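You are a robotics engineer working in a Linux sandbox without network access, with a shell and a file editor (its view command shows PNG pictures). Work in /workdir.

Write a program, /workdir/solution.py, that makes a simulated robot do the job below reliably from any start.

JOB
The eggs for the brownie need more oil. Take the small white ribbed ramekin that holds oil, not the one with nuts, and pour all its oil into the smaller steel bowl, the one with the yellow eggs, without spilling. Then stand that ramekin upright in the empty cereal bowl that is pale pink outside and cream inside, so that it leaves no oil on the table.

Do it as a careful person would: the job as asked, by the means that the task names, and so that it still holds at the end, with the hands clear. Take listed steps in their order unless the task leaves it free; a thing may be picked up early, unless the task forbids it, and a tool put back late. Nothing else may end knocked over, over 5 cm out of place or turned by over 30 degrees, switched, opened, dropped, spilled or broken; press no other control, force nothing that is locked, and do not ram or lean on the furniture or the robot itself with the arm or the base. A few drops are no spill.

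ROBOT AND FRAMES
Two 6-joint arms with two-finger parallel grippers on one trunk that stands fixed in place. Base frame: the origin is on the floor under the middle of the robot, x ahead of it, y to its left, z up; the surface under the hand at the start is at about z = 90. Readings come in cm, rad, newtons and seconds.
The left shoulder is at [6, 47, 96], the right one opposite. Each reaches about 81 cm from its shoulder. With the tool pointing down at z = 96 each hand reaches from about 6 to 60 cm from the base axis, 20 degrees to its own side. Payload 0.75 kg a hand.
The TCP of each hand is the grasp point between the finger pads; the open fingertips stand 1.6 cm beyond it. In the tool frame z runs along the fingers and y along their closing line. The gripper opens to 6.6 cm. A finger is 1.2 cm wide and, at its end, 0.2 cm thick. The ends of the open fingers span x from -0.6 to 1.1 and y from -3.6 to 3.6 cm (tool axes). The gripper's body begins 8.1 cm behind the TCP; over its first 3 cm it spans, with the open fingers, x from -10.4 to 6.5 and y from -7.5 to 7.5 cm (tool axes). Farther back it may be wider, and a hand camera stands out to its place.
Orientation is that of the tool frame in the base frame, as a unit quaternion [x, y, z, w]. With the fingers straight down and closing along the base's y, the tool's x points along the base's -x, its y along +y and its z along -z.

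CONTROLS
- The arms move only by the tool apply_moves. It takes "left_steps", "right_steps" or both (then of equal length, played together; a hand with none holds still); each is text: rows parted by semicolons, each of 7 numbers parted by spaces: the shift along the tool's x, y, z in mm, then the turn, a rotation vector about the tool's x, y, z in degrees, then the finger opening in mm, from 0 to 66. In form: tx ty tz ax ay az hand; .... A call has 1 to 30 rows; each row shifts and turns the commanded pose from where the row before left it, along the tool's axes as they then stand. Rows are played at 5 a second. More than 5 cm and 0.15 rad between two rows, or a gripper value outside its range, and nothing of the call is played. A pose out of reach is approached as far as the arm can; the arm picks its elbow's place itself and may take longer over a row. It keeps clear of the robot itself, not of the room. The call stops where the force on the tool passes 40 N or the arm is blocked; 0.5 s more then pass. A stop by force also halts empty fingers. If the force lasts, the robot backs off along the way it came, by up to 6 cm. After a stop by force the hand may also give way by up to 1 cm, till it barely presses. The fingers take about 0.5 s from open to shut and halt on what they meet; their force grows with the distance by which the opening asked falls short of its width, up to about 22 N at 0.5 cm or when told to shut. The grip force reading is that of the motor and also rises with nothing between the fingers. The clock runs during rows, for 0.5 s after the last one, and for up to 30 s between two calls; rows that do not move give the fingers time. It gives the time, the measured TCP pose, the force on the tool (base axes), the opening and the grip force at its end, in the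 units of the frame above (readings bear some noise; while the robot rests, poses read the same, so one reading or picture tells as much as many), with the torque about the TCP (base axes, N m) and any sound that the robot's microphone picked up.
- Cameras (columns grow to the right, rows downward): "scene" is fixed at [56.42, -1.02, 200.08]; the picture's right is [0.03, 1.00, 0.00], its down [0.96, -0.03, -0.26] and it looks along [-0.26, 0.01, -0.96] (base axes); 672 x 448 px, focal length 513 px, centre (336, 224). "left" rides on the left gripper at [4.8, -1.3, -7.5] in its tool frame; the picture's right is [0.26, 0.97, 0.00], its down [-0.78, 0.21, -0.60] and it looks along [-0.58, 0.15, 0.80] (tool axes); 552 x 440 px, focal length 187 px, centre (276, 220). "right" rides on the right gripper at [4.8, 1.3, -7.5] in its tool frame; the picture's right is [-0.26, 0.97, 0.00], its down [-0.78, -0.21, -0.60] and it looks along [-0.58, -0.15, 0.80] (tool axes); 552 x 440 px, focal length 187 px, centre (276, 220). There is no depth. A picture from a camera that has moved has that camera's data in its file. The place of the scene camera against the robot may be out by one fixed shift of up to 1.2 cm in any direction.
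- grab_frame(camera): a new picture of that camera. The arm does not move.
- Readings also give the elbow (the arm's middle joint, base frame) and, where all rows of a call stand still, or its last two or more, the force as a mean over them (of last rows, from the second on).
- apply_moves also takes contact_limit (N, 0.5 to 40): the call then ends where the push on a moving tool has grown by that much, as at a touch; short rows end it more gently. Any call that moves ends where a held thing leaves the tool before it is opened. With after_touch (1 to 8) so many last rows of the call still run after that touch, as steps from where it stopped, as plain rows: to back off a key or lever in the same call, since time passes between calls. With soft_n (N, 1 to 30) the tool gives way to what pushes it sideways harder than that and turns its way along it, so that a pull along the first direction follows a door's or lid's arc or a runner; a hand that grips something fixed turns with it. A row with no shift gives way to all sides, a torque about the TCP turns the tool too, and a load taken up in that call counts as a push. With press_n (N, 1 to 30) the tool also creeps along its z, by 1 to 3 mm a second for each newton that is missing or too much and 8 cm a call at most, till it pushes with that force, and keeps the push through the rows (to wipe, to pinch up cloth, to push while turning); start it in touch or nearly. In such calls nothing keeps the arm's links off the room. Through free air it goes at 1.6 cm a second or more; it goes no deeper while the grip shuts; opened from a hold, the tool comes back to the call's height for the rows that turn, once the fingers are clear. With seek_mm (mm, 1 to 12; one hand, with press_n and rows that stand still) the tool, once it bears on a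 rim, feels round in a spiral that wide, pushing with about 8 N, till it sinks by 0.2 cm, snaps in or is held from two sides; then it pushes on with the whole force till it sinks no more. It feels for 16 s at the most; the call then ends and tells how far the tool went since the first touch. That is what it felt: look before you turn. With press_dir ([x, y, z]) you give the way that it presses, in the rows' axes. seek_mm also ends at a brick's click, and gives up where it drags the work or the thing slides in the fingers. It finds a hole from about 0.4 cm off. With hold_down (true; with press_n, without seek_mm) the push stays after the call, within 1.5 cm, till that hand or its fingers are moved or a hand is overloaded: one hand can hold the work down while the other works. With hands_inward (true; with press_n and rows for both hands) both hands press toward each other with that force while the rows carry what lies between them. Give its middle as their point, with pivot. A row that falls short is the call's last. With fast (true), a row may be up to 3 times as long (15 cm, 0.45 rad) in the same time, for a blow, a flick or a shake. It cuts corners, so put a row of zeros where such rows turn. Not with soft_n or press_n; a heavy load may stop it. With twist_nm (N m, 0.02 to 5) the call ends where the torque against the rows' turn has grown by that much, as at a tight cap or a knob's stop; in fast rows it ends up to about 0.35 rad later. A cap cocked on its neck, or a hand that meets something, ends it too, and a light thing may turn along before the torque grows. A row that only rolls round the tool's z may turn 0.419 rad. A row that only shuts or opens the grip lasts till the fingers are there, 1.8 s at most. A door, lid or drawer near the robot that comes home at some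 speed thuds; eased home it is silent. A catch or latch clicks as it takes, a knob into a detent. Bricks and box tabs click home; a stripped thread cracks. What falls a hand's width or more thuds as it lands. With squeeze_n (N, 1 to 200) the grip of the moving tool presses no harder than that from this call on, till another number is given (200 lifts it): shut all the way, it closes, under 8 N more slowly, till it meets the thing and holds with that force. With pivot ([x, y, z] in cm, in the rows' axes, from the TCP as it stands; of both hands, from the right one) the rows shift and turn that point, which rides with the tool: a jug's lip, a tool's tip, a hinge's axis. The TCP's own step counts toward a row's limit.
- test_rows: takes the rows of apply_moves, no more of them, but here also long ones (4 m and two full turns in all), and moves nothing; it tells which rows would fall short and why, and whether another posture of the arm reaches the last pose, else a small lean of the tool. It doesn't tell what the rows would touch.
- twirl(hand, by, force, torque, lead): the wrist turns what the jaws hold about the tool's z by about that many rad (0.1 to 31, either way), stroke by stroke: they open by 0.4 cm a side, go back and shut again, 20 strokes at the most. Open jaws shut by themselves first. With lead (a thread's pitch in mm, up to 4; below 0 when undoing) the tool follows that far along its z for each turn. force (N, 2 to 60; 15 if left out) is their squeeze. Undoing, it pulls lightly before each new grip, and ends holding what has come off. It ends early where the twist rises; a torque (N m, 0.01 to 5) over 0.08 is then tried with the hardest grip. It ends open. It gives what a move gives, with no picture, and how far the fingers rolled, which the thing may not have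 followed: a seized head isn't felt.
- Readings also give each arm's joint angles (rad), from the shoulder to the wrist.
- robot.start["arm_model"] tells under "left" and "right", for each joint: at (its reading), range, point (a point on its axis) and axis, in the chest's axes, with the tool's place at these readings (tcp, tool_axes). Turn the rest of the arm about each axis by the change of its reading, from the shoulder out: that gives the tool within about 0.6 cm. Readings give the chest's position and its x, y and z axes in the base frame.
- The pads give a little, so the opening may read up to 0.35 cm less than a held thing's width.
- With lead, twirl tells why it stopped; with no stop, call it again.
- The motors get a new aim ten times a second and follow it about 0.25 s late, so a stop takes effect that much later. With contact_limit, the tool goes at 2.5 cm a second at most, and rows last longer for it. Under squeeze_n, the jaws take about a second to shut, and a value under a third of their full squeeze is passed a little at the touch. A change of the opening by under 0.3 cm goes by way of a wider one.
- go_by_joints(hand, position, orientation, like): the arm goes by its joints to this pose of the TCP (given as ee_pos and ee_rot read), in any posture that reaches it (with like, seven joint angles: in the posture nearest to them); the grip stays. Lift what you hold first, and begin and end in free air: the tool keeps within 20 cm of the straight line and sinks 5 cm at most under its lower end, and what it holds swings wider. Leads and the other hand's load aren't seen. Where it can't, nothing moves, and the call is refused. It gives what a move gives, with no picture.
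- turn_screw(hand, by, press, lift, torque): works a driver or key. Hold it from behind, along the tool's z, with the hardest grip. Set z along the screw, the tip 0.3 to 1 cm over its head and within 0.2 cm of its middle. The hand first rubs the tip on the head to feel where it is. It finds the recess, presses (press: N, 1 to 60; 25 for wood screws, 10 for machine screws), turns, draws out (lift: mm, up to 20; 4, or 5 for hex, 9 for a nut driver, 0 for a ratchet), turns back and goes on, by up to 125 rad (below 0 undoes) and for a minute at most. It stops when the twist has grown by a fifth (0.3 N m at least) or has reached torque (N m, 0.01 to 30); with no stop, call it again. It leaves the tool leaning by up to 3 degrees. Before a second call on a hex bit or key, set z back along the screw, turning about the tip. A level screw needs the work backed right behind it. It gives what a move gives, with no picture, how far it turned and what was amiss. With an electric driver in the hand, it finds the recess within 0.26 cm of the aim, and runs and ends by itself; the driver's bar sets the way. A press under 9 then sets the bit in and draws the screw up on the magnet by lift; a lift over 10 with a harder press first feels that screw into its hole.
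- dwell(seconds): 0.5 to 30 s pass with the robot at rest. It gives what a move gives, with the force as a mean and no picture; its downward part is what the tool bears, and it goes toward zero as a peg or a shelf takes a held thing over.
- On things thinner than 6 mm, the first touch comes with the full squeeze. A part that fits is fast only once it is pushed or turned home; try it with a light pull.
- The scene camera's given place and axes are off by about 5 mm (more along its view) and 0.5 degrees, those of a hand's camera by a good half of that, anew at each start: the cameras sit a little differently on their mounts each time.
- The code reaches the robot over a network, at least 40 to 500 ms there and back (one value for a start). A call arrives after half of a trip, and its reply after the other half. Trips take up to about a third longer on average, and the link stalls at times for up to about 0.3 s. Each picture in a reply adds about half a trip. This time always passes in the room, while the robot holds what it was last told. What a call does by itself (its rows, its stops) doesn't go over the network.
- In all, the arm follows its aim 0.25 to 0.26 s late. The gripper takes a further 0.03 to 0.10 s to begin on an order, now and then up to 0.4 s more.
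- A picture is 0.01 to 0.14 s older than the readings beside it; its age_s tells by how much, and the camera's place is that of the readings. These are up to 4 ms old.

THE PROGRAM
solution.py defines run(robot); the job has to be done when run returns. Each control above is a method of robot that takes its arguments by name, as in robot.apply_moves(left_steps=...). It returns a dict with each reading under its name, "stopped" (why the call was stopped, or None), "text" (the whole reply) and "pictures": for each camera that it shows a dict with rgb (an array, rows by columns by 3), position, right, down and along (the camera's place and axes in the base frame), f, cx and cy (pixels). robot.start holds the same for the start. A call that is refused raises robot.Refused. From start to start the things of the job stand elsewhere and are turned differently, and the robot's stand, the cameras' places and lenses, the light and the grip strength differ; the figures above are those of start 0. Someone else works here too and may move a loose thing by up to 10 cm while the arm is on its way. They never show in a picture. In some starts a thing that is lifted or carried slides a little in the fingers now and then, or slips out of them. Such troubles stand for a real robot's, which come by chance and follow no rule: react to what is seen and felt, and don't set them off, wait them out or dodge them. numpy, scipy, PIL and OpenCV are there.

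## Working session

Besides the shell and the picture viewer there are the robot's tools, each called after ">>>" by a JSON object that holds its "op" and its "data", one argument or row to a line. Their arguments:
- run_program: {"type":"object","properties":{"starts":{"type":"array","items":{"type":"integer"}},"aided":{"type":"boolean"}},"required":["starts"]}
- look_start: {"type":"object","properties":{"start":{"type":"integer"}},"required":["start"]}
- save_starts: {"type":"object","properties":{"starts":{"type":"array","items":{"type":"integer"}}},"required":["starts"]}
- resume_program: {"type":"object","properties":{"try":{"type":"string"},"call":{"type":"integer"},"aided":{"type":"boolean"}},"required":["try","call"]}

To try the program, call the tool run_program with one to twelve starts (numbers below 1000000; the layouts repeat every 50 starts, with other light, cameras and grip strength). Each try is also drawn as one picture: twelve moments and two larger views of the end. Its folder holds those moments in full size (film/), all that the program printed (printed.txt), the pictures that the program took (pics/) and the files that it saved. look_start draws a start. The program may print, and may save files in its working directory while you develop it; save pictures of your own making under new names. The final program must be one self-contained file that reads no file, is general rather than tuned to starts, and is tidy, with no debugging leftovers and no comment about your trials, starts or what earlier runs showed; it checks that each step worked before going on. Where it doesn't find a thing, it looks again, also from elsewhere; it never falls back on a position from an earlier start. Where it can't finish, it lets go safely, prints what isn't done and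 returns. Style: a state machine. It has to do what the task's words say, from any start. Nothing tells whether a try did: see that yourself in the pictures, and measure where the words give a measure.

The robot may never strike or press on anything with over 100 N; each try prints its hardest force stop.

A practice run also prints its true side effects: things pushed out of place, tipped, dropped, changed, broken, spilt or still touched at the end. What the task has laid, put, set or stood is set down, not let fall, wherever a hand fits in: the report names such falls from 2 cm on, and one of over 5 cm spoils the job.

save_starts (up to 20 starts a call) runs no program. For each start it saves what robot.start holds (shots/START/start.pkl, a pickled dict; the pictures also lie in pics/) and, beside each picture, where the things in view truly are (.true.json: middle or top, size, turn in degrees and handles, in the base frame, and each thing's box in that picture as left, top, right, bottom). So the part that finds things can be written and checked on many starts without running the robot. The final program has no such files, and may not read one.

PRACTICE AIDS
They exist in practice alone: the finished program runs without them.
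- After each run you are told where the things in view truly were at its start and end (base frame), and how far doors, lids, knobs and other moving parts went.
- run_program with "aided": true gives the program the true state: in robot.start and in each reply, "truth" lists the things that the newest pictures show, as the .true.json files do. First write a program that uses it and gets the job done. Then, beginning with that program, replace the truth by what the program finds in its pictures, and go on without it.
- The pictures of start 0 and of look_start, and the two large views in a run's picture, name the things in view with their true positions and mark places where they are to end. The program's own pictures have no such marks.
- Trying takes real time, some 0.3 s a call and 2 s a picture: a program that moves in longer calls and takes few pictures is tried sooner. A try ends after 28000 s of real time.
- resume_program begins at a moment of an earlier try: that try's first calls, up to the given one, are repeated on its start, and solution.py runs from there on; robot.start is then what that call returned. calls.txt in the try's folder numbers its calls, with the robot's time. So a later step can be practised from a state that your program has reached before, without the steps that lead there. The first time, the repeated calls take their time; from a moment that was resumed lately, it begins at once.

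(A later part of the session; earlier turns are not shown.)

>>> {"op": "run_program", "data": {
  "starts": [20,21,22,23,24,25,26,27,28,29],
  "aided": false
}}

```text
start 20: the program ran to its end; ended at 121 s after 48 calls; force stops 0; side effects: none; picture: runs/019_start20/film.png
truly, at the start (base frame, cm): oil dish middle [35.5, 4.9, 92.3], turned 12.0 degrees; small mixing bowl middle [53.2, 3.9, 95.0], turned 90.0 degrees; pink bowl top [62.4, -18.4, 90.7], turned -9.0 degrees; lid middle [39.0, 75.0, 102.0], turned 75.0 degrees; hazelnut dish middle [47.0, 64.5, 92.3], turned 90.0 degrees; cocoa tin middle [39.0, 75.0, 96.3], turned 75.0 degrees; large mixing bowl middle [57.2, 28.4, 96.1], turned 90.0 degrees; small hanging ring middle [45.3, 10.1, 96.5], turned to 90.0 degrees (shut 8.0, open 100.0); fork middle [62.3, 34.4, 98.0], turned -111.0 degrees; lid middle [40.0, 87.0, 106.7], turned 90.0 degrees; fork middle [56.7, 2.1, 95.6], turned 170.0 degrees; cake tin middle [46.5, -38.5, 93.7], turned 90.0 degrees
truly, at the end (base frame, cm): oil dish middle [62.4, -18.8, 94.0], turned -21.0 degrees; small mixing bowl middle [53.2, 3.9, 95.0], turned 90.0 degrees; pink bowl top [62.4, -18.5, 90.7], turned -8.0 degrees; silicone spatula middle [46.5, -54.5, 90.6], turned -178.0 degrees; cake tin middle [46.5, -38.5, 93.7], turned 90.0 degrees; lid middle [39.0, 75.0, 102.0], turned 75.0 degrees; hazelnut dish middle [47.0, 64.5, 92.3], turned 90.0 degrees; cocoa tin middle [39.0, 75.0, 96.3], turned 75.0 degrees; whisk middle [47.5, -64.0, 92.7], turned 168.0 degrees; large mixing bowl middle [57.2, 28.4, 96.1], turned 90.0 degrees; fork middle [62.3, 34.3, 98.0], turned -110.0 degrees; lid middle [40.0, 87.0, 106.7], turned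 90.0 degrees; small hanging ring middle [45.3, 10.1, 96.5], turned to 90.0 degrees (shut 8.0, open 100.0)
truly, parts that move: small hanging ring turns from 8 (shut) to 100 (open) degrees: 90 at the start, 90 to 90 on the way, 90 at the end; large hanging ring turns from 8 (shut) to 100 (open) degrees: 33 at the start, 33 to 34.6 on the way, 34.6 at the end; split ring turns from -70 (shut) to 70 (open) degrees: 0 at the start, 0 to 0 on the way, 0 at the end

start 21: the program ran to its end; ended at 44 s after 25 calls; force stops 0; side effects: oil dish is still touched; picture: runs/019_start21/film.png
truly, at the start (base frame, cm): oil dish middle [31.3, 18.7, 92.3], turned -90.0 degrees; small mixing bowl middle [48.2, 18.9, 95.0], turned 90.0 degrees; pink bowl top [58.4, -2.8, 90.7], turned -81.0 degrees; silicone spatula middle [41.5, -39.5, 90.6], turned -178.0 degrees; whisk middle [42.5, -49.0, 92.7], turned 168.0 degrees; fork middle [51.7, 17.1, 95.6], turned 170.0 degrees; cake tin middle [41.5, -23.5, 93.7], turned 90.0 degrees; wooden spoon middle [59.5, -44.5, 90.8], turned 93.0 degrees; serving tray middle [51.9, 32.2, 91.5], turned 90.0 degrees; large mixing bowl middle [52.2, 43.4, 96.1], turned 90.0 degrees; large hanging ring middle [63.2, 33.3, 99.2], turned to 33.0 degrees (shut 8.0, open 100.0)
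truly, at the end (base frame, cm): oil dish middle [29.3, 15.2, 104.8], turned -81.0 degrees; small mixing bowl middle [48.2, 18.9, 95.0], turned 90.0 degrees; pink bowl top [58.4, -2.8, 90.7], turned -81.0 degrees; fork middle [51.7, 17.1, 95.6], turned 170.0 degrees; large mixing bowl middle [52.2, 43.4, 96.1], turned 90.0 degrees; fork middle [57.3, 49.4, 98.0], turned -111.0 degrees; serving tray middle [51.9, 32.2, 91.5], turned 90.0 degrees; cereal bowl middle [58.4, -2.8, 93.1], turned -81.0 degrees; large hanging ring middle [63.2, 33.3, 99.2], turned to 33.0 degrees (shut 8.0, open 100.0); hazelnut dish middle [42.0, 79.5, 92.3], turned 90.0 degrees; cake tin middle [41.5, -23.5, 93.7], turned 90.0 degrees
truly, parts that move: large hanging ring turns from 8 (shut) to 100 (open) degrees: 33 at the start, 33 to 33 on the way, 33 at the end; small hanging ring turns from 8 (shut) to 100 (open) degrees: 90 at the start, 90 to 90 on the way, 90 at the end
carry: held like this, the ramekin does not reach over the egg bowl
put_back: a pose is out of reach
put_back: a pose is out of reach
put_back: a pose is out of reach
put_back: a pose is out of reach
put_back: a pose is out of reach
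put_back: a pose is out of reach
put_back: a pose is out of reach
put_back: a pose is out of reach
put_back: a pose is out of reach
put_back: a pose is out of reach
put_back: a pose is out of reach
put_back: a pose is out of reach
put_back: a pose is out of reach
Not done: the oil has not all been poured into the egg bowl.
Not done: the ramekin was not seen standing upright in the cereal bowl.

start 22: the program ran to its end; ended at 124 s after 53 calls; force stops 1, the hardest at 40 N; side effects: none; picture: runs/019_start22/film.png
truly, at the start (base frame, cm): oil dish middle [37.2, 6.0, 92.3], turned 90.0 degrees; small mixing bowl middle [53.2, 13.9, 95.0], turned 90.0 degrees; pink bowl top [45.5, -8.9, 90.7], turned 180.0 degrees; silicone spatula middle [46.5, -44.5, 90.6], turned -178.0 degrees; whisk middle [47.5, -54.0, 92.7], turned 168.0 degrees; cake tin middle [46.5, -28.5, 93.7], turned 90.0 degrees; fork middle [56.7, 12.1, 95.6], turned 170.0 degrees; cereal bowl middle [45.5, -8.9, 93.1], turned 180.0 degrees; wooden spoon middle [64.5, -49.5, 90.8], turned 93.0 degrees
truly, at the end (base frame, cm): oil dish middle [45.2, -9.0, 94.0], turned 73.0 degrees; small mixing bowl middle [53.2, 13.9, 95.0], turned 90.0 degrees; pink bowl top [45.2, -8.9, 90.7], turned 178.0 degrees; silicone spatula middle [46.5, -44.5, 90.6], turned -178.0 degrees; whisk middle [47.5, -54.0, 92.7], turned 168.0 degrees; cake tin middle [46.5, -28.5, 93.7], turned 90.0 degrees; large mixing bowl middle [57.2, 38.4, 96.1], turned 90.0 degrees; fork middle [62.3, 44.3, 98.0], turned -110.0 degrees; hazelnut dish middle [47.0, 74.5, 92.3], turned 90.0 degrees; serving tray middle [56.9, 27.2, 91.5], turned 90.0 degrees; wooden spoon middle [64.5, -49.5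, 90.8], turned 93.0 degrees; cocoa tin middle [39.0, 85.0, 96.3], turned 75.0 degrees
truly, parts that move: large hanging ring turns from 8 (shut) to 100 (open) degrees: 33 at the start, 33 to 34.8 on the way, 34.8 at the end; small hanging ring turns from 8 (shut) to 100 (open) degrees: 90 at the start, 90 to 90 on the way, 90 at the end
level: stopped in row 17 (right hand): the force on the tool passed its limit at 40 N (the readings are from after the stop); the commanded pose is now the measured one

start 23: the program ran to its end; ended at 118 s after 51 calls; force stops 0; side effects: none; picture: runs/019_start23/film.png
truly, at the start (base frame, cm): oil dish middle [32.2, 6.0, 92.3], turned 90.0 degrees; small mixing bowl middle [48.2, 13.9, 95.0], turned 90.0 degrees; pink bowl top [48.2, -7.2, 90.7], turned -172.0 degrees; silicone spatula middle [41.5, -44.5, 90.6], turned -178.0 degrees; whisk middle [42.5, -54.0, 92.7], turned 168.0 degrees; large mixing bowl middle [52.2, 38.4, 96.1], turned 90.0 degrees; cake tin middle [41.5, -28.5, 93.7], turned 90.0 degrees; fork middle [57.3, 44.4, 98.0], turned -111.0 degrees; small hanging ring middle [40.3, 20.1, 96.5], turned to 90.0 degrees (shut 8.0, open 100.0); hazelnut dish middle [42.0, 74.5, 92.3], turned 90.0 degrees; wooden spoon middle [59.5, -49.5, 90.8], turned 93.0 degrees; serving tray middle [51.9, 27.2, 91.5], turned 90.0 degrees; lid middle [34.0, 85.0, 102.0], turned 75.0 degrees; large hanging ring middle [63.2, 28.3, 99.2], turned to 33.0 degrees (shut 8.0, open 100.0); cocoa tin middle [34.0, 85.0, 96.3], turned 75.0 degrees; split ring middle [64.5, 27.9, 97.3], turned to 0.0 degrees (shut -70.0, open 70.0)
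truly, at the end (base frame, cm): oil dish middle [48.3, -7.3, 94.0], turned 90.0 degrees; small mixing bowl middle [48.2, 13.9, 95.0], turned 90.0 degrees; pink bowl top [48.2, -7.2, 90.7], turned -172.0 degrees; silicone spatula middle [41.5, -44.5, 90.6], turned -178.0 degrees; large mixing bowl middle [52.2, 38.4, 96.1], turned 90.0 degrees; whisk middle [42.5, -54.0, 92.7], turned 168.0 degrees; fork middle [57.3, 44.3, 98.0], turned -110.0 degrees; cake tin middle [41.5, -28.5, 93.7], turned 90.0 degrees; small hanging ring middle [40.3, 20.1, 96.5], turned to 90.0 degrees (shut 8.0, open 100.0); hazelnut dish middle [42.0, 74.5, 92.3], turned 90.0 degrees; serving tray middle [51.9, 27.2, 91.5], turned 90.0 degrees; lid middle [34.0, 85.0, 102.0], turned 75.0 degrees; wooden spoon middle [59.5, -49.5, 90.8], turned 93.0 degrees; large hanging ring middle [63.2, 28.4, 99.2], turned to 34.9 degrees (shut 8.0, open 100.0); cocoa tin middle [34.0, 85.0, 96.3], turned 75.0 degrees; split ring middle [64.5, 28.0, 97.2], turned to 0.0 degrees (shut -70.0, open 70.0)
truly, parts that move: small hanging ring turns from 8 (shut) to 100 (open) degrees: 90 at the start, 90 to 90 on the way, 90 at the end; large hanging ring turns from 8 (shut) to 100 (open) degrees: 33 at the start, 33 to 34.9 on the way, 34.9 at the end; split ring turns from -70 (shut) to 70 (open) degrees: 0 at the start, 0 to 0 on the way, 0 at the end

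start 24: the program ran to its end; ended at 103 s after 45 calls; force stops 0; side effects: none; picture: runs/019_start24/film.png
truly, at the start (base frame, cm): oil dish middle [30.6, 4.1, 92.3], turned 85.0 degrees; small mixing bowl middle [48.2, 8.9, 95.0], turned 90.0 degrees; pink bowl top [51.8, -12.3, 90.7], turned -4.0 degrees; silicone spatula middle [41.5, -49.5, 90.6], turned -178.0 degrees; cake tin middle [41.5, -33.5, 93.7], turned 90.0 degrees; whisk middle [42.5, -59.0, 92.7], turned 168.0 degrees; large mixing bowl middle [52.2, 33.4, 96.1], turned 90.0 degrees; fork middle [57.3, 39.4, 98.0], turned -111.0 degrees; hazelnut dish middle [42.0, 69.5, 92.3], turned 90.0 degrees; lid middle [34.0, 80.0, 102.0], turned 75.0 degrees; small hanging ring middle [40.3, 15.1, 96.5], turned to 90.0 degrees (shut 8.0, open 100.0); wooden spoon middle [59.5, -54.5, 90.8], turned 93.0 degrees; cocoa tin middle [34.0, 80.0, 96.3], turned 75.0 degrees; serving tray middle [51.9, 22.2, 91.5], turned 90.0 degrees
truly, at the end (base frame, cm): oil dish middle [51.9, -12.2, 94.0], turned 59.0 degrees; small mixing bowl middle [48.2, 8.9, 95.0], turned 90.0 degrees; pink bowl top [51.8, -12.3, 90.7], turned -5.0 degrees; silicone spatula middle [41.5, -49.5, 90.6], turned -178.0 degrees; cake tin middle [41.5, -33.5, 93.7], turned 90.0 degrees; large mixing bowl middle [52.2, 33.4, 96.1], turned 90.0 degrees; fork middle [57.3, 39.3, 98.0], turned -110.0 degrees; whisk middle [42.5, -59.0, 92.7], turned 168.0 degrees; hazelnut dish middle [42.0, 69.5, 92.3], turned 90.0 degrees; lid middle [34.0, 80.0, 102.0], turned 75.0 degrees; small hanging ring middle [40.3, 15.1, 96.5], turned to 90.0 degrees (shut 8.0, open 100.0); cocoa tin middle [34.0, 80.0,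 96.3], turned 75.0 degrees; wooden spoon middle [59.5, -54.5, 90.8], turned 93.0 degrees; serving tray middle [51.9, 22.2, 91.5], turned 90.0 degrees
truly, parts that move: small hanging ring turns from 8 (shut) to 100 (open) degrees: 90 at the start, 90 to 90 on the way, 90 at the end

start 25: the program ran to its end; ended at 112 s after 44 calls; force stops 0; side effects: none; picture: runs/019_start25/film.png
truly, at the start (base frame, cm): oil dish middle [30.9, -0.2, 92.3], turned -91.0 degrees; small mixing bowl middle [48.2, 3.9, 95.0], turned 90.0 degrees; pink bowl top [48.1, -16.1, 90.7], turned -179.0 degrees; lid middle [34.0, 75.0, 102.0], turned 75.0 degrees; hazelnut dish middle [42.0, 64.5, 92.3], turned 90.0 degrees; cereal bowl middle [48.1, -16.1, 93.1], turned -179.0 degrees; small hanging ring middle [40.3, 10.1, 96.5], turned to 90.0 degrees (shut 8.0, open 100.0); fork middle [57.3, 34.4, 98.0], turned -111.0 degrees; cocoa tin middle [34.0, 75.0, 96.3], turned 75.0 degrees; large mixing bowl middle [52.2, 28.4, 96.1], turned 90.0 degrees; fork middle [51.7, 2.1, 95.6], turned 170.0 degrees; cake tin middle [41.5, -38.5, 93.7], turned 90.0 degrees; lid middle [35.0, 87.0, 106.7], turned 90.0 degrees
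truly, at the end (base frame, cm): oil dish middle [47.8, -15.9, 94.0], turned -120.0 degrees; small mixing bowl middle [48.2, 3.9, 95.0], turned 90.0 degrees; pink bowl top [47.9, -16.0, 90.7], turned -180.0 degrees; silicone spatula middle [41.5, -54.5, 90.6], turned -178.0 degrees; cake tin middle [41.5, -38.5, 93.7], turned 90.0 degrees; lid middle [34.0, 75.0, 102.0], turned 75.0 degrees; whisk middle [42.5, -64.0, 92.7], turned 168.0 degrees; hazelnut dish middle [42.0, 64.5, 92.3], turned 90.0 degrees; fork middle [57.3, 34.3, 98.0], turned -110.0 degrees; cocoa tin middle [34.0, 75.0, 96.3], turned 75.0 degrees; large mixing bowl middle [52.2, 28.4, 96.1], turned 90.0 degrees; wooden spoon middle [59.5, -59.5, 90.8], turned 93.0 degrees; lid middle [35.0, 87.0, 106.7], turned 90.0 degrees; cereal bowl middle [47.9, -16.0, 93.1], turned -180.0 degrees; small hanging ring middle [40.3, 10.1, 96.5], turned to 90.0 degrees (shut 8.0, open 100.0)
truly, parts that move: small hanging ring turns from 8 (shut) to 100 (open) degrees: 90 at the start, 90 to 90 on the way, 90 at the end; large hanging ring turns from 8 (shut) to 100 (open) degrees: 33 at the start, 33 to 34.5 on the way, 34.5 at the end; split ring turns from -70 (shut) to 70 (open) degrees: 0 at the start, 0 to 0 on the way, 0 at the end

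start 26: the program ran to its end; ended at 103 s after 44 calls; force stops 0; side effects: none; picture: runs/019_start26/film.png
truly, at the start (base frame, cm): oil dish middle [31.2, -16.7, 92.3], turned -91.0 degrees; small mixing bowl middle [48.2, 3.9, 95.0], turned 90.0 degrees; pink bowl top [52.1, -19.6, 90.7], turned -88.0 degrees; lid middle [34.0, 75.0, 102.0], turned 75.0 degrees; hazelnut dish middle [42.0, 64.5, 92.3], turned 90.0 degrees; fork middle [57.3, 34.4, 98.0], turned -111.0 degrees; cocoa tin middle [34.0, 75.0, 96.3], turned 75.0 degrees; cake tin middle [41.5, -38.5, 93.7], turned 90.0 degrees; large mixing bowl middle [52.2, 28.4, 96.1], turned 90.0 degrees; cereal bowl middle [52.1, -19.6, 93.1], turned -88.0 degrees; fork middle [51.7, 2.1, 95.6], turned 170.0 degrees; small hanging ring middle [40.3, 10.1, 96.5], turned to 90.0 degrees (shut 8.0, open 100.0); lid middle [35.0, 87.0, 106.7], turned 90.0 degrees; serving tray middle [51.9, 17.2, 91.5], turned 90.0 degrees; sugar jar middle [35.0, 87.0, 98.2], turned 90.0 degrees
truly, at the end (base frame, cm): oil dish middle [52.3, -19.6, 94.0], turned -104.0 degrees; small mixing bowl middle [48.2, 3.9, 95.0], turned 90.0 degrees; pink bowl top [52.1, -19.6, 90.7], turned -87.0 degrees; silicone spatula middle [41.5, -54.5, 90.6], turned -178.0 degrees; cake tin middle [41.5, -38.5, 93.7], turned 90.0 degrees; lid middle [34.0, 75.0, 102.0], turned 75.0 degrees; hazelnut dish middle [42.0, 64.5, 92.3], turned 90.0 degrees; fork middle [57.3, 34.3, 98.0], turned -110.0 degrees; cocoa tin middle [34.0, 75.0, 96.3], turned 75.0 degrees; whisk middle [42.5, -64.0, 92.7], turned 168.0 degrees; large mixing bowl middle [52.2, 28.4, 96.1], turned 90.0 degrees; wooden spoon middle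 [59.5, -59.5, 90.8], turned 93.0 degrees; lid middle [35.0, 87.0, 106.7], turned 90.0 degrees; small hanging ring middle [40.3, 10.1, 96.5], turned to 90.0 degrees (shut 8.0, open 100.0); cereal bowl middle [52.1, -19.6, 93.1], turned -87.0 degrees; serving tray middle [51.9, 17.2, 91.5], turned 90.0 degrees
truly, parts that move: small hanging ring turns from 8 (shut) to 100 (open) degrees: 90 at the start, 90 to 90 on the way, 90 at the end; large hanging ring turns from 8 (shut) to 100 (open) degrees: 33 at the start, 33 to 34.4 on the way, 34.4 at the end; split ring turns from -70 (shut) to 70 (open) degrees: 0 at the start, 0 to 0 on the way, 0 at the end

start 27: the program ran to its end; ended at 112 s after 46 calls; force stops 0; side effects: none; picture: runs/019_start27/film.png
truly, at the start (base frame, cm): oil dish middle [32.2, 1.0, 92.3], turned 90.0 degrees; small mixing bowl middle [48.2, 8.9, 95.0], turned 90.0 degrees; pink bowl top [53.3, -12.2, 90.7], turned -3.0 degrees; silicone spatula middle [41.5, -49.5, 90.6], turned -178.0 degrees; cake tin middle [41.5, -33.5, 93.7], turned 90.0 degrees; whisk middle [42.5, -59.0, 92.7], turned 168.0 degrees; fork middle [51.7, 7.1, 95.6], turned 170.0 degrees; wooden spoon middle [59.5, -54.5, 90.8], turned 93.0 degrees; serving tray middle [51.9, 22.2, 91.5], turned 90.0 degrees; large mixing bowl middle [52.2, 33.4, 96.1], turned 90.0 degrees; large hanging ring middle [63.2, 23.3, 99.2], turned to 33.0 degrees (shut 8.0, open 100.0)
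truly, at the end (base frame, cm): oil dish middle [52.8, -11.9, 94.1], turned 71.0 degrees; small mixing bowl middle [48.2, 8.9, 95.0], turned 90.0 degrees; pink bowl top [52.8, -12.0, 90.7], turned -7.0 degrees; silicone spatula middle [41.5, -49.5, 90.6], turned -178.0 degrees; cake tin middle [41.5, -33.5, 93.7], turned 90.0 degrees; whisk middle [42.5, -59.0, 92.7], turned 168.0 degrees; large mixing bowl middle [52.2, 33.4, 96.1], turned 90.0 degrees; fork middle [57.3, 39.3, 98.0], turned -110.0 degrees; hazelnut dish middle [42.0, 69.5, 92.3], turned 90.0 degrees; cocoa tin middle [34.0, 80.0, 96.3], turned 75.0 degrees; wooden spoon middle [59.5, -54.5, 90.8], turned 93.0 degrees; serving tray middle [51.9, 22.2, 91.5], turned 90.0 degrees; large hanging ring middle [63.2, 23.4, 99.2], turned to 34.7 degrees (shut 8.0, open 100.0)
truly, parts that move: large hanging ring turns from 8 (shut) to 100 (open) degrees: 33 at the start, 33 to 34.7 on the way, 34.7 at the end; split ring turns from -70 (shut) to 70 (open) degrees: 0 at the start, 0 to 0 on the way, 0 at the end; small hanging ring turns from 8 (shut) to 100 (open) degrees: 90 at the start, 90 to 90 on the way, 90 at the end

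start 28: the program ran to its end; ended at 145 s after 61 calls; force stops 0; side effects: none; picture: runs/019_start28/film.png
truly, at the start (base frame, cm): oil dish middle [32.2, -4.0, 92.3], turned 90.0 degrees; small mixing bowl middle [48.2, 3.9, 95.0], turned 90.0 degrees; pink bowl top [39.7, -17.9, 90.7], turned -167.0 degrees; cereal bowl middle [39.7, -17.9, 93.1], turned -167.0 degrees; lid middle [34.0, 75.0, 102.0], turned 75.0 degrees; hazelnut dish middle [42.0, 64.5, 92.3], turned 90.0 degrees; small hanging ring middle [40.3, 10.1, 96.5], turned to 90.0 degrees (shut 8.0, open 100.0); fork middle [57.3, 34.4, 98.0], turned -111.0 degrees; cocoa tin middle [34.0, 75.0, 96.3], turned 75.0 degrees; large mixing bowl middle [52.2, 28.4, 96.1], turned 90.0 degrees; fork middle [51.7, 2.1, 95.6], turned 170.0 degrees; cake tin middle [41.5, -38.5, 93.7], turned 90.0 degrees; lid middle [35.0, 87.0, 106.7], turned 90.0 degrees
truly, at the end (base frame, cm): oil dish middle [32.2, -4.0, 92.3], turned 90.0 degrees; small mixing bowl middle [48.2, 3.9, 95.0], turned 90.0 degrees; pink bowl top [39.7, -17.9, 90.7], turned -167.0 degrees; silicone spatula middle [41.5, -54.5, 90.6], turned -178.0 degrees; cake tin middle [41.5, -38.5, 93.7], turned 90.0 degrees; lid middle [34.0, 75.0, 102.0], turned 75.0 degrees; whisk middle [42.5, -64.0, 92.7], turned 168.0 degrees; hazelnut dish middle [42.0, 64.5, 92.3], turned 90.0 degrees; fork middle [57.3, 34.4, 98.0], turned -111.0 degrees; cocoa tin middle [34.0, 75.0, 96.3], turned 75.0 degrees; large mixing bowl middle [52.2, 28.4, 96.1], turned 90.0 degrees; cereal bowl middle [39.7, -17.9, 93.1], turned -167.0 degrees; wooden spoon middle [59.5, -59.5, 90.8], turned 93.0 degrees; lid middle [35.0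, 87.0, 106.7], turned 90.0 degrees; small hanging ring middle [40.3, 10.1, 96.5], turned to 90.0 degrees (shut 8.0, open 100.0)
truly, parts that move: small hanging ring turns from 8 (shut) to 100 (open) degrees: 90 at the start, 90 to 90 on the way, 90 at the end
approach: the ramekin has been moved
approach: the ramekin has been moved
approach: the ramekin has been moved
approach: the ramekin has been moved
approach: the ramekin has been moved
approach: the ramekin has been moved
approach: the ramekin has been moved
approach: the ramekin has been moved
approach: the ramekin has been moved
approach: the ramekin has been moved
Not done: the oil has not all been poured into the egg bowl.
Not done: the ramekin was not seen standing upright in the cereal bowl.

start 29: the program ran to its end; ended at 109 s after 44 calls; force stops 0; side effects: none; picture: runs/019_start29/film.png
truly, at the start (base frame, cm): oil dish middle [30.4, -25.0, 92.3], turned 0.0 degrees; small mixing bowl middle [48.2, -11.1, 95.0], turned 90.0 degrees; pink bowl top [54.9, -32.1, 90.7], turned -91.0 degrees; lid middle [34.0, 60.0, 102.0], turned 75.0 degrees; cocoa tin middle [34.0, 60.0, 96.3], turned 75.0 degrees; lid middle [35.0, 72.0, 106.7], turned 90.0 degrees; hazelnut dish middle [42.0, 49.5, 92.3], turned 90.0 degrees; sugar jar middle [35.0, 72.0, 98.2], turned 90.0 degrees; cake tin middle [41.5, -53.5, 93.7], turned 90.0 degrees; cereal bowl middle [54.9, -32.1, 93.1], turned -91.0 degrees; fork middle [51.7, -12.9, 95.6], turned 170.0 degrees; spoon middle [46.5, 70.0, 90.9], turned 98.0 degrees; vegetable oil bottle middle [34.0, 85.0, 103.6], turned 110.0 degrees; fork middle [57.3, 19.4, 98.0], turned -111.0 degrees
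truly, at the end (base frame, cm): oil dish middle [55.0, -32.2, 94.1], turned -10.0 degrees; small mixing bowl middle [48.2, -11.1, 95.0], turned 90.0 degrees; pink bowl top [54.9, -32.1, 90.7], turned -90.0 degrees; lid middle [34.0, 60.0, 102.0], turned 75.0 degrees; cocoa tin middle [34.0, 60.0, 96.3], turned 75.0 degrees; cake tin middle [41.5, -53.5, 93.7], turned 90.0 degrees; lid middle [35.0, 72.0, 106.7], turned 90.0 degrees; hazelnut dish middle [42.0, 49.5, 92.3], turned 90.0 degrees; sugar jar middle [35.0, 72.0, 98.2], turned 90.0 degrees; silicone spatula middle [41.5, -69.5, 90.6], turned -178.0 degrees; cereal bowl middle [54.9, -32.1, 93.1], turned -90.0 degrees; spoon middle [46.5, 70.0, 90.9], turned 98.0 degrees; vegetable oil bottle middle [34.0, 85.0, 103.6], turned 110.0 degrees; whisk middle [42.5, -79.0, 92.7], turned 168.0 degrees; fork middle [57.3, 19.3, 98.0], turned -110.0 degrees
truly, parts that move: small hanging ring turns from 8 (shut) to 100 (open) degrees: 90 at the start, 90 to 90 on the way, 90 at the end; large hanging ring turns from 8 (shut) to 100 (open) degrees: 33 at the start, 33 to 34.5 on the way, 34.5 at the end; split ring turns from -70 (shut) to 70 (open) degrees: 0 at the start, 0 to 0 on the way, 0 at the end
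```

View /workdir/runs/019_start21/film.png

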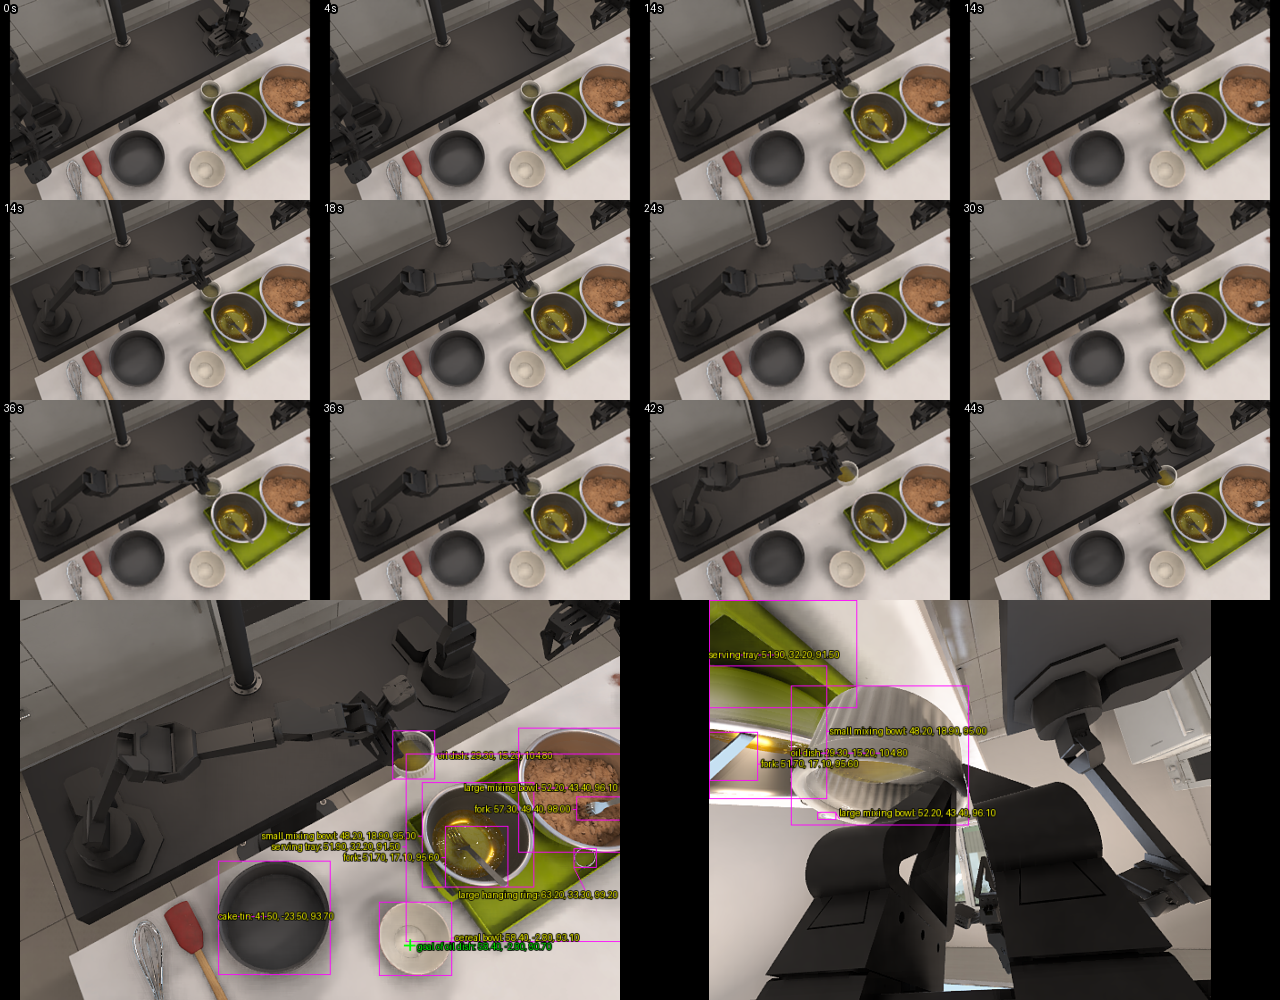

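```bash
cd /workdir && ls runs/019_start28/pics | head -30; cat runs/019_start28/calls.txt | cut -c1-160 | head -20; echo; cat runs/019_start21/calls.txt | cut -c1-160; ls runs/019_start21/pics; echo; cat runs/019_start22/calls.txt | cut -c1-200 | sed -n 25,45p; ls dev; ls shots | wc -l
```

```text
000_left.json
000_left.png
000_right.json
000_right.png
000_scene.json
000_scene.png
003_scene.json
003_scene.png
006_scene.json
006_scene.png
011_scene.json
011_scene.png
014_scene.json
014_scene.png
019_scene.json
019_scene.png
022_scene.json
022_scene.png
027_scene.json
027_scene.png
030_scene.json
030_scene.png
035_scene.json
035_scene.png
038_scene.json
038_scene.png
043_scene.json
043_scene.png
046_scene.json
046_scene.png
1 3.8 s apply_moves
2 4.8 s apply_moves
3 4.9 s grab_frame
4 10.9 s apply_moves
5 11.0 s grab_frame
6 13.3 s apply_moves
7 17.7 s apply_moves
8 18.7 s apply_moves
9 18.8 s grab_frame
10 24.8 s apply_moves
11 24.8 s grab_frame
12 27.3 s apply_moves
13 31.8 s apply_moves
14 32.8 s apply_moves
15 32.9 s grab_frame
16 38.8 s apply_moves
17 38.9 s grab_frame
18 41.4 s apply_moves
19 45.8 s apply_moves
20 46.8 s apply_moves

1 3.4 s apply_moves
2 4.3 s apply_moves
3 4.4 s grab_frame
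4 9.1 s apply_moves
5 13.5 s apply_moves
6 13.6 s grab_frame
7 13.7 s grab_frame
8 18.3 s apply_moves
9 18.3 s grab_frame
10 18.5 s grab_frame
11 21.0 s apply_moves
12 22.8 s apply_moves
13 24.3 s apply_moves
14 26.7 s apply_moves
15 28.2 s apply_moves
16 29.8 s apply_moves
17 31.0 s apply_moves
18 32.1 s apply_moves
19 33.3 s apply_moves
20 35.6 s apply_moves
21 35.7 s grab_frame
22 40.0 s apply_moves
23 42.0 s apply_moves
24 43.8 s apply_moves
25 43.8 s grab_frame
000_left.json
000_left.png
000_right.json
000_right.png
000_scene.json
000_scene.png
003_scene.json
003_scene.png
007_scene.json
007_scene.png
008_right.json
008_right.png
010_scene.json
010_scene.png
011_right.json
011_right.png
025_right.json
025_right.png
030_right.json
030_right.png

25 47.5 s apply_moves
26 47.6 s grab_frame
27 53.9 s apply_moves
28 58.7 s apply_moves
29 58.8 s grab_frame
30 64.2 s apply_moves
31 68.2 s apply_moves
32 73.8 s dwell
33 73.9 s grab_frame
34 79.3 s apply_moves
35 83.5 s apply_moves
36 83.6 s grab_frame
37 83.8 s grab_frame
38 87.1 s apply_moves
39 90.1 s apply_moves
40 93.5 s apply_moves
41 93.6 s grab_frame
42 98.3 s apply_moves
43 100.1 s apply_moves
44 101.7 s apply_moves
45 101.8 s grab_frame
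an.py
ba.py
ba2.py
base.py
c.png
crop.py
data.py
e1.py
e2.py
e3.py
ed.py
fing.pkl
fing.py
fitlib.py
fits.pkl
force1.py
g.png
grid.py
gt.pkl
hook.py
joints.py
kin.py
lib.py
m0.png
m1.png
mont.py
ov.py
reach.py
show.py
src_v1
src_v2
src_v3
src_v4
src_v5
src_v6
t2.py
t_bowl.py
t_false.py
t_find.py
t_fit.py
t_hold.py
t_hold2.py
t_one.py
t_pour.py
t_pour2.py
t_pour3.py
t_prof.py
t_var.py
tab.py
60
```

View /workdir/runs/019_start28/pics/006_scene.png

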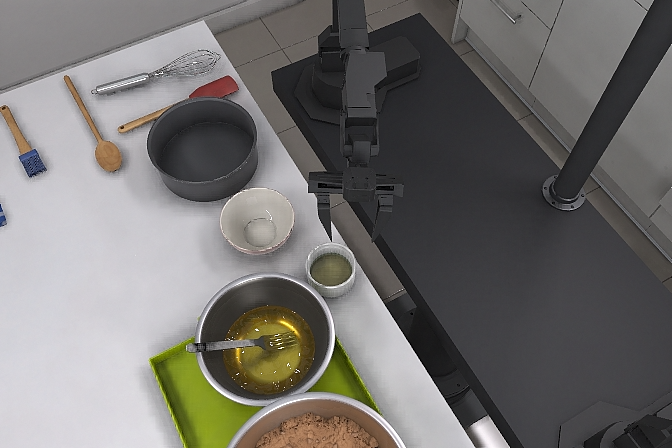

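```bash
cd /workdir && cat dev/lib.py | head -60; cat dev/tab.py; cat dev/hook.py; cat tr.sh sm.sh; ls shots | tr '\n' ' '; ls shots/0 shots/0/pics
```

```text
import glob,pickle,json,os,sys,time
for _f in sorted(glob.glob('/workdir/src/[a-y]*.py')): exec(compile(open(_f).read(),_f,'exec'))
np.set_printoptions(precision=2, suppress=True, linewidth=170)
def shot(s):
    return pickle.load(open(f'/workdir/shots/{s}/start.pkl','rb')), {t['name']:t for t in json.load(open(f'/workdir/shots/{s}/pics/000_scene.true.json'))['things']}
TN={'ramekin':'oil dish','egg bowl':'small mixing bowl','cereal bowl':'pink bowl','large bowl':'large mixing bowl','cake tin':'cake tin'}
import json,sys,pickle,numpy as np
for s in map(int,sys.argv[1:]):
    T={t['name']:t for t in json.load(open(f'shots/{s}/pics/000_scene.true.json'))['things']}
    d=pickle.load(open(f'shots/{s}/start.pkl','rb'))
    p=d['pictures']['scene']
    g=lambda n:T[n].get('centre',T[n].get('top')) if n in T else None
    print(s,'oil',g('oil dish'),T['oil dish']['size'],T['oil dish']['yaw'],'bowl',g('small mixing bowl'),T['small mixing bowl']['size'][0],'pink',g('pink bowl'),'tin',g('cake tin'),'cam',p['position'],p['f'],d['chest position'],d['left_ee_pos'])
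print(T.keys())


# ======== development hook
import pickle as _pk
np.set_printoptions(precision=2, suppress=True, linewidth=200)
_LOG=[]; _OUT=[]; _run=run; _fit=fit; _find=find; _move=Arm.move; _last={}; _mc=mouth_colours
def _p(*a): _OUT.append(' '.join(str(x) for x in a))
def _tr(r): return [(t['name'][:6],t['centre'],t['tilt']) for t in r.get('truth',[]) if t['name'] in ('oil dish','cereal bowl')]
class _Rob:
    def __init__(s,r): s._r=r; s.start=r.start; s.Refused=r.Refused; s.n=0
    def __getattr__(s,k):
        f=getattr(s._r,k)
        def g(**kw):
            r=f(**kw); s.n+=1; _LOG.append((k,kw,r)); _last['n']=s.n
            if 't' in r: _last['r']=r
            if r['stopped'] or 'sound' in r['text'] or 'out of reach' in r['text']: _p('!!',s.n,[l for l in r['text'].split('\n') if not l.startswith(('left_','right_','chest','right joints','left joints'))])
            if k=='grab_frame': _p('  pic',s.n,kw['camera'],_tr(r))
            return r
        return g
def fit(picture,outline,pose,spread,softness):
    s=_fit(picture,outline,pose,spread,softness); r=_last['r']
    name=[k for k,v in OUTLINES.items() if v is outline][0]
    T=Pose(np.array(r['right_ee_pos']),Rotation.from_quat(r['right_ee_rot']).as_matrix()); P=T@PINCH.inverse()
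    _LOG.append(('fit',((picture.rgb,tuple(picture.camera),*picture[2:]),name,tuple(pose),spread),(tuple(s.pose),s.score)))
    _p('    fit',name[:4],s.pose.p,'d',s.pose.p-pose.p,'ax',np.degrees(s.pose.axis[:2]).round(1),'sc %.2f'%s.score,*(('hold',s.pose.inverse().place(T.p),np.degrees(P.R.T@s.pose.axis)[:2].round(1)) if name[0]=='h' else ()))
    return s
def find(picture,name,last=None):
    c=_find(picture,name,last)
    if name not in ('large bowl','cake tin'): _p('    find',name[:4],c if c is None else c[:2])
    return c
def _mv(self,*poses,**k):
    try: return _move(self,*poses,**k)
    finally:
        r=_last.get('r') or self.robot.start
        _p(' mv',_last.get('n'),self.side[0],'t',r['t'],poses[-1].p.round(1),'err',self.pose.p-poses[-1].p,'F',np.round(r[self.side+'_force']),'w',self.width,'el %.2f'%self.joints[2],'lead',(1000*self.leads[:,1:3].T).round().astype(int).ravel())
Arm.move=_mv
def _wrap(n,f):
    def g(self,*a,**k): _p('==',n); return f(self,*a,**k)
    g.__name__=n; return g
for _n in ('survey','approach','grasp','lift','carry','pour','drain','level','aim','set_down','verify','withdraw','recover','put_back'):
    if hasattr(Job,_n): setattr(Job,_n,_wrap(_n,getattr(Job,_n)))
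_grip=Arm.grip
def _g(self,o,*a,**k):
    peek='truth' in self.robot.start and self.opening==0
    if peek: self.robot.grab_frame(camera='right')
    _grip(self,o,*a,**k)
    if peek: self.robot.grab_frame(camera='right')
Arm.grip=_g
_print=print
def print(*a): _print(*a); _p('>>',*a)
def run(robot):
    _LOG.append(('start',None,robot.start))
    try: _run(_Rob(robot))
    finally:
        _pk.dump(_LOG,open('log.pkl','wb')); open('trace.txt','w').write('\n'.join(_OUT)+'\n')
#!/bin/bash
sed "s/('oil di', //; s/('cereal', /| /; s/ fit / /; s/ right / /" /workdir/runs/$1/trace.txt | tr -d '[](),' | tr -s ' ' | cut -c1-190
#!/bin/bash
for d in /workdir/runs/$1_start*; do r=$(basename $d); echo "--- $r"; /workdir/tr.sh $r | grep '>>\|!!' | cut -c1-150 | uniq -c; /workdir/tr.sh $r | grep 'find' | tr '\n' ';' | sed 's/ find//g'; echo; /workdir/tr.sh $r | grep -o '^ [a-z]* \|sc 0\.[0-9]*' | grep -B1 sc | grep -v '^--' | tr -d '\n' | sed 's/ sc 0//g'; echo; /workdir/tr.sh $r | grep 'held' | sed -n '2p;$p' | sed 's/.*hold/hold/' | tr '\n' ';'; echo;  /workdir/tr.sh $r | sed -n '/== set_down/,$p' | grep 'pic' | tr '\n' ';'; echo; done
0 1 10 100 101 102 103 104 105 106 107 108 109 11 110 111 112 113 114 115 116 117 118 119 12 13 14 15 16 17 18 19 2 3 4 5 50 51 52 53 54 55 56 57 58 59 6 60 61 62 63 64 65 66 67 68 69 7 8 9 shots/0:
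pics
start.pkl

shots/0/pics:
000_left.json
000_left.png
000_left.true.json
000_right.json
000_right.png
000_right.true.json
000_scene.json
000_scene.png
000_scene.true.json
```

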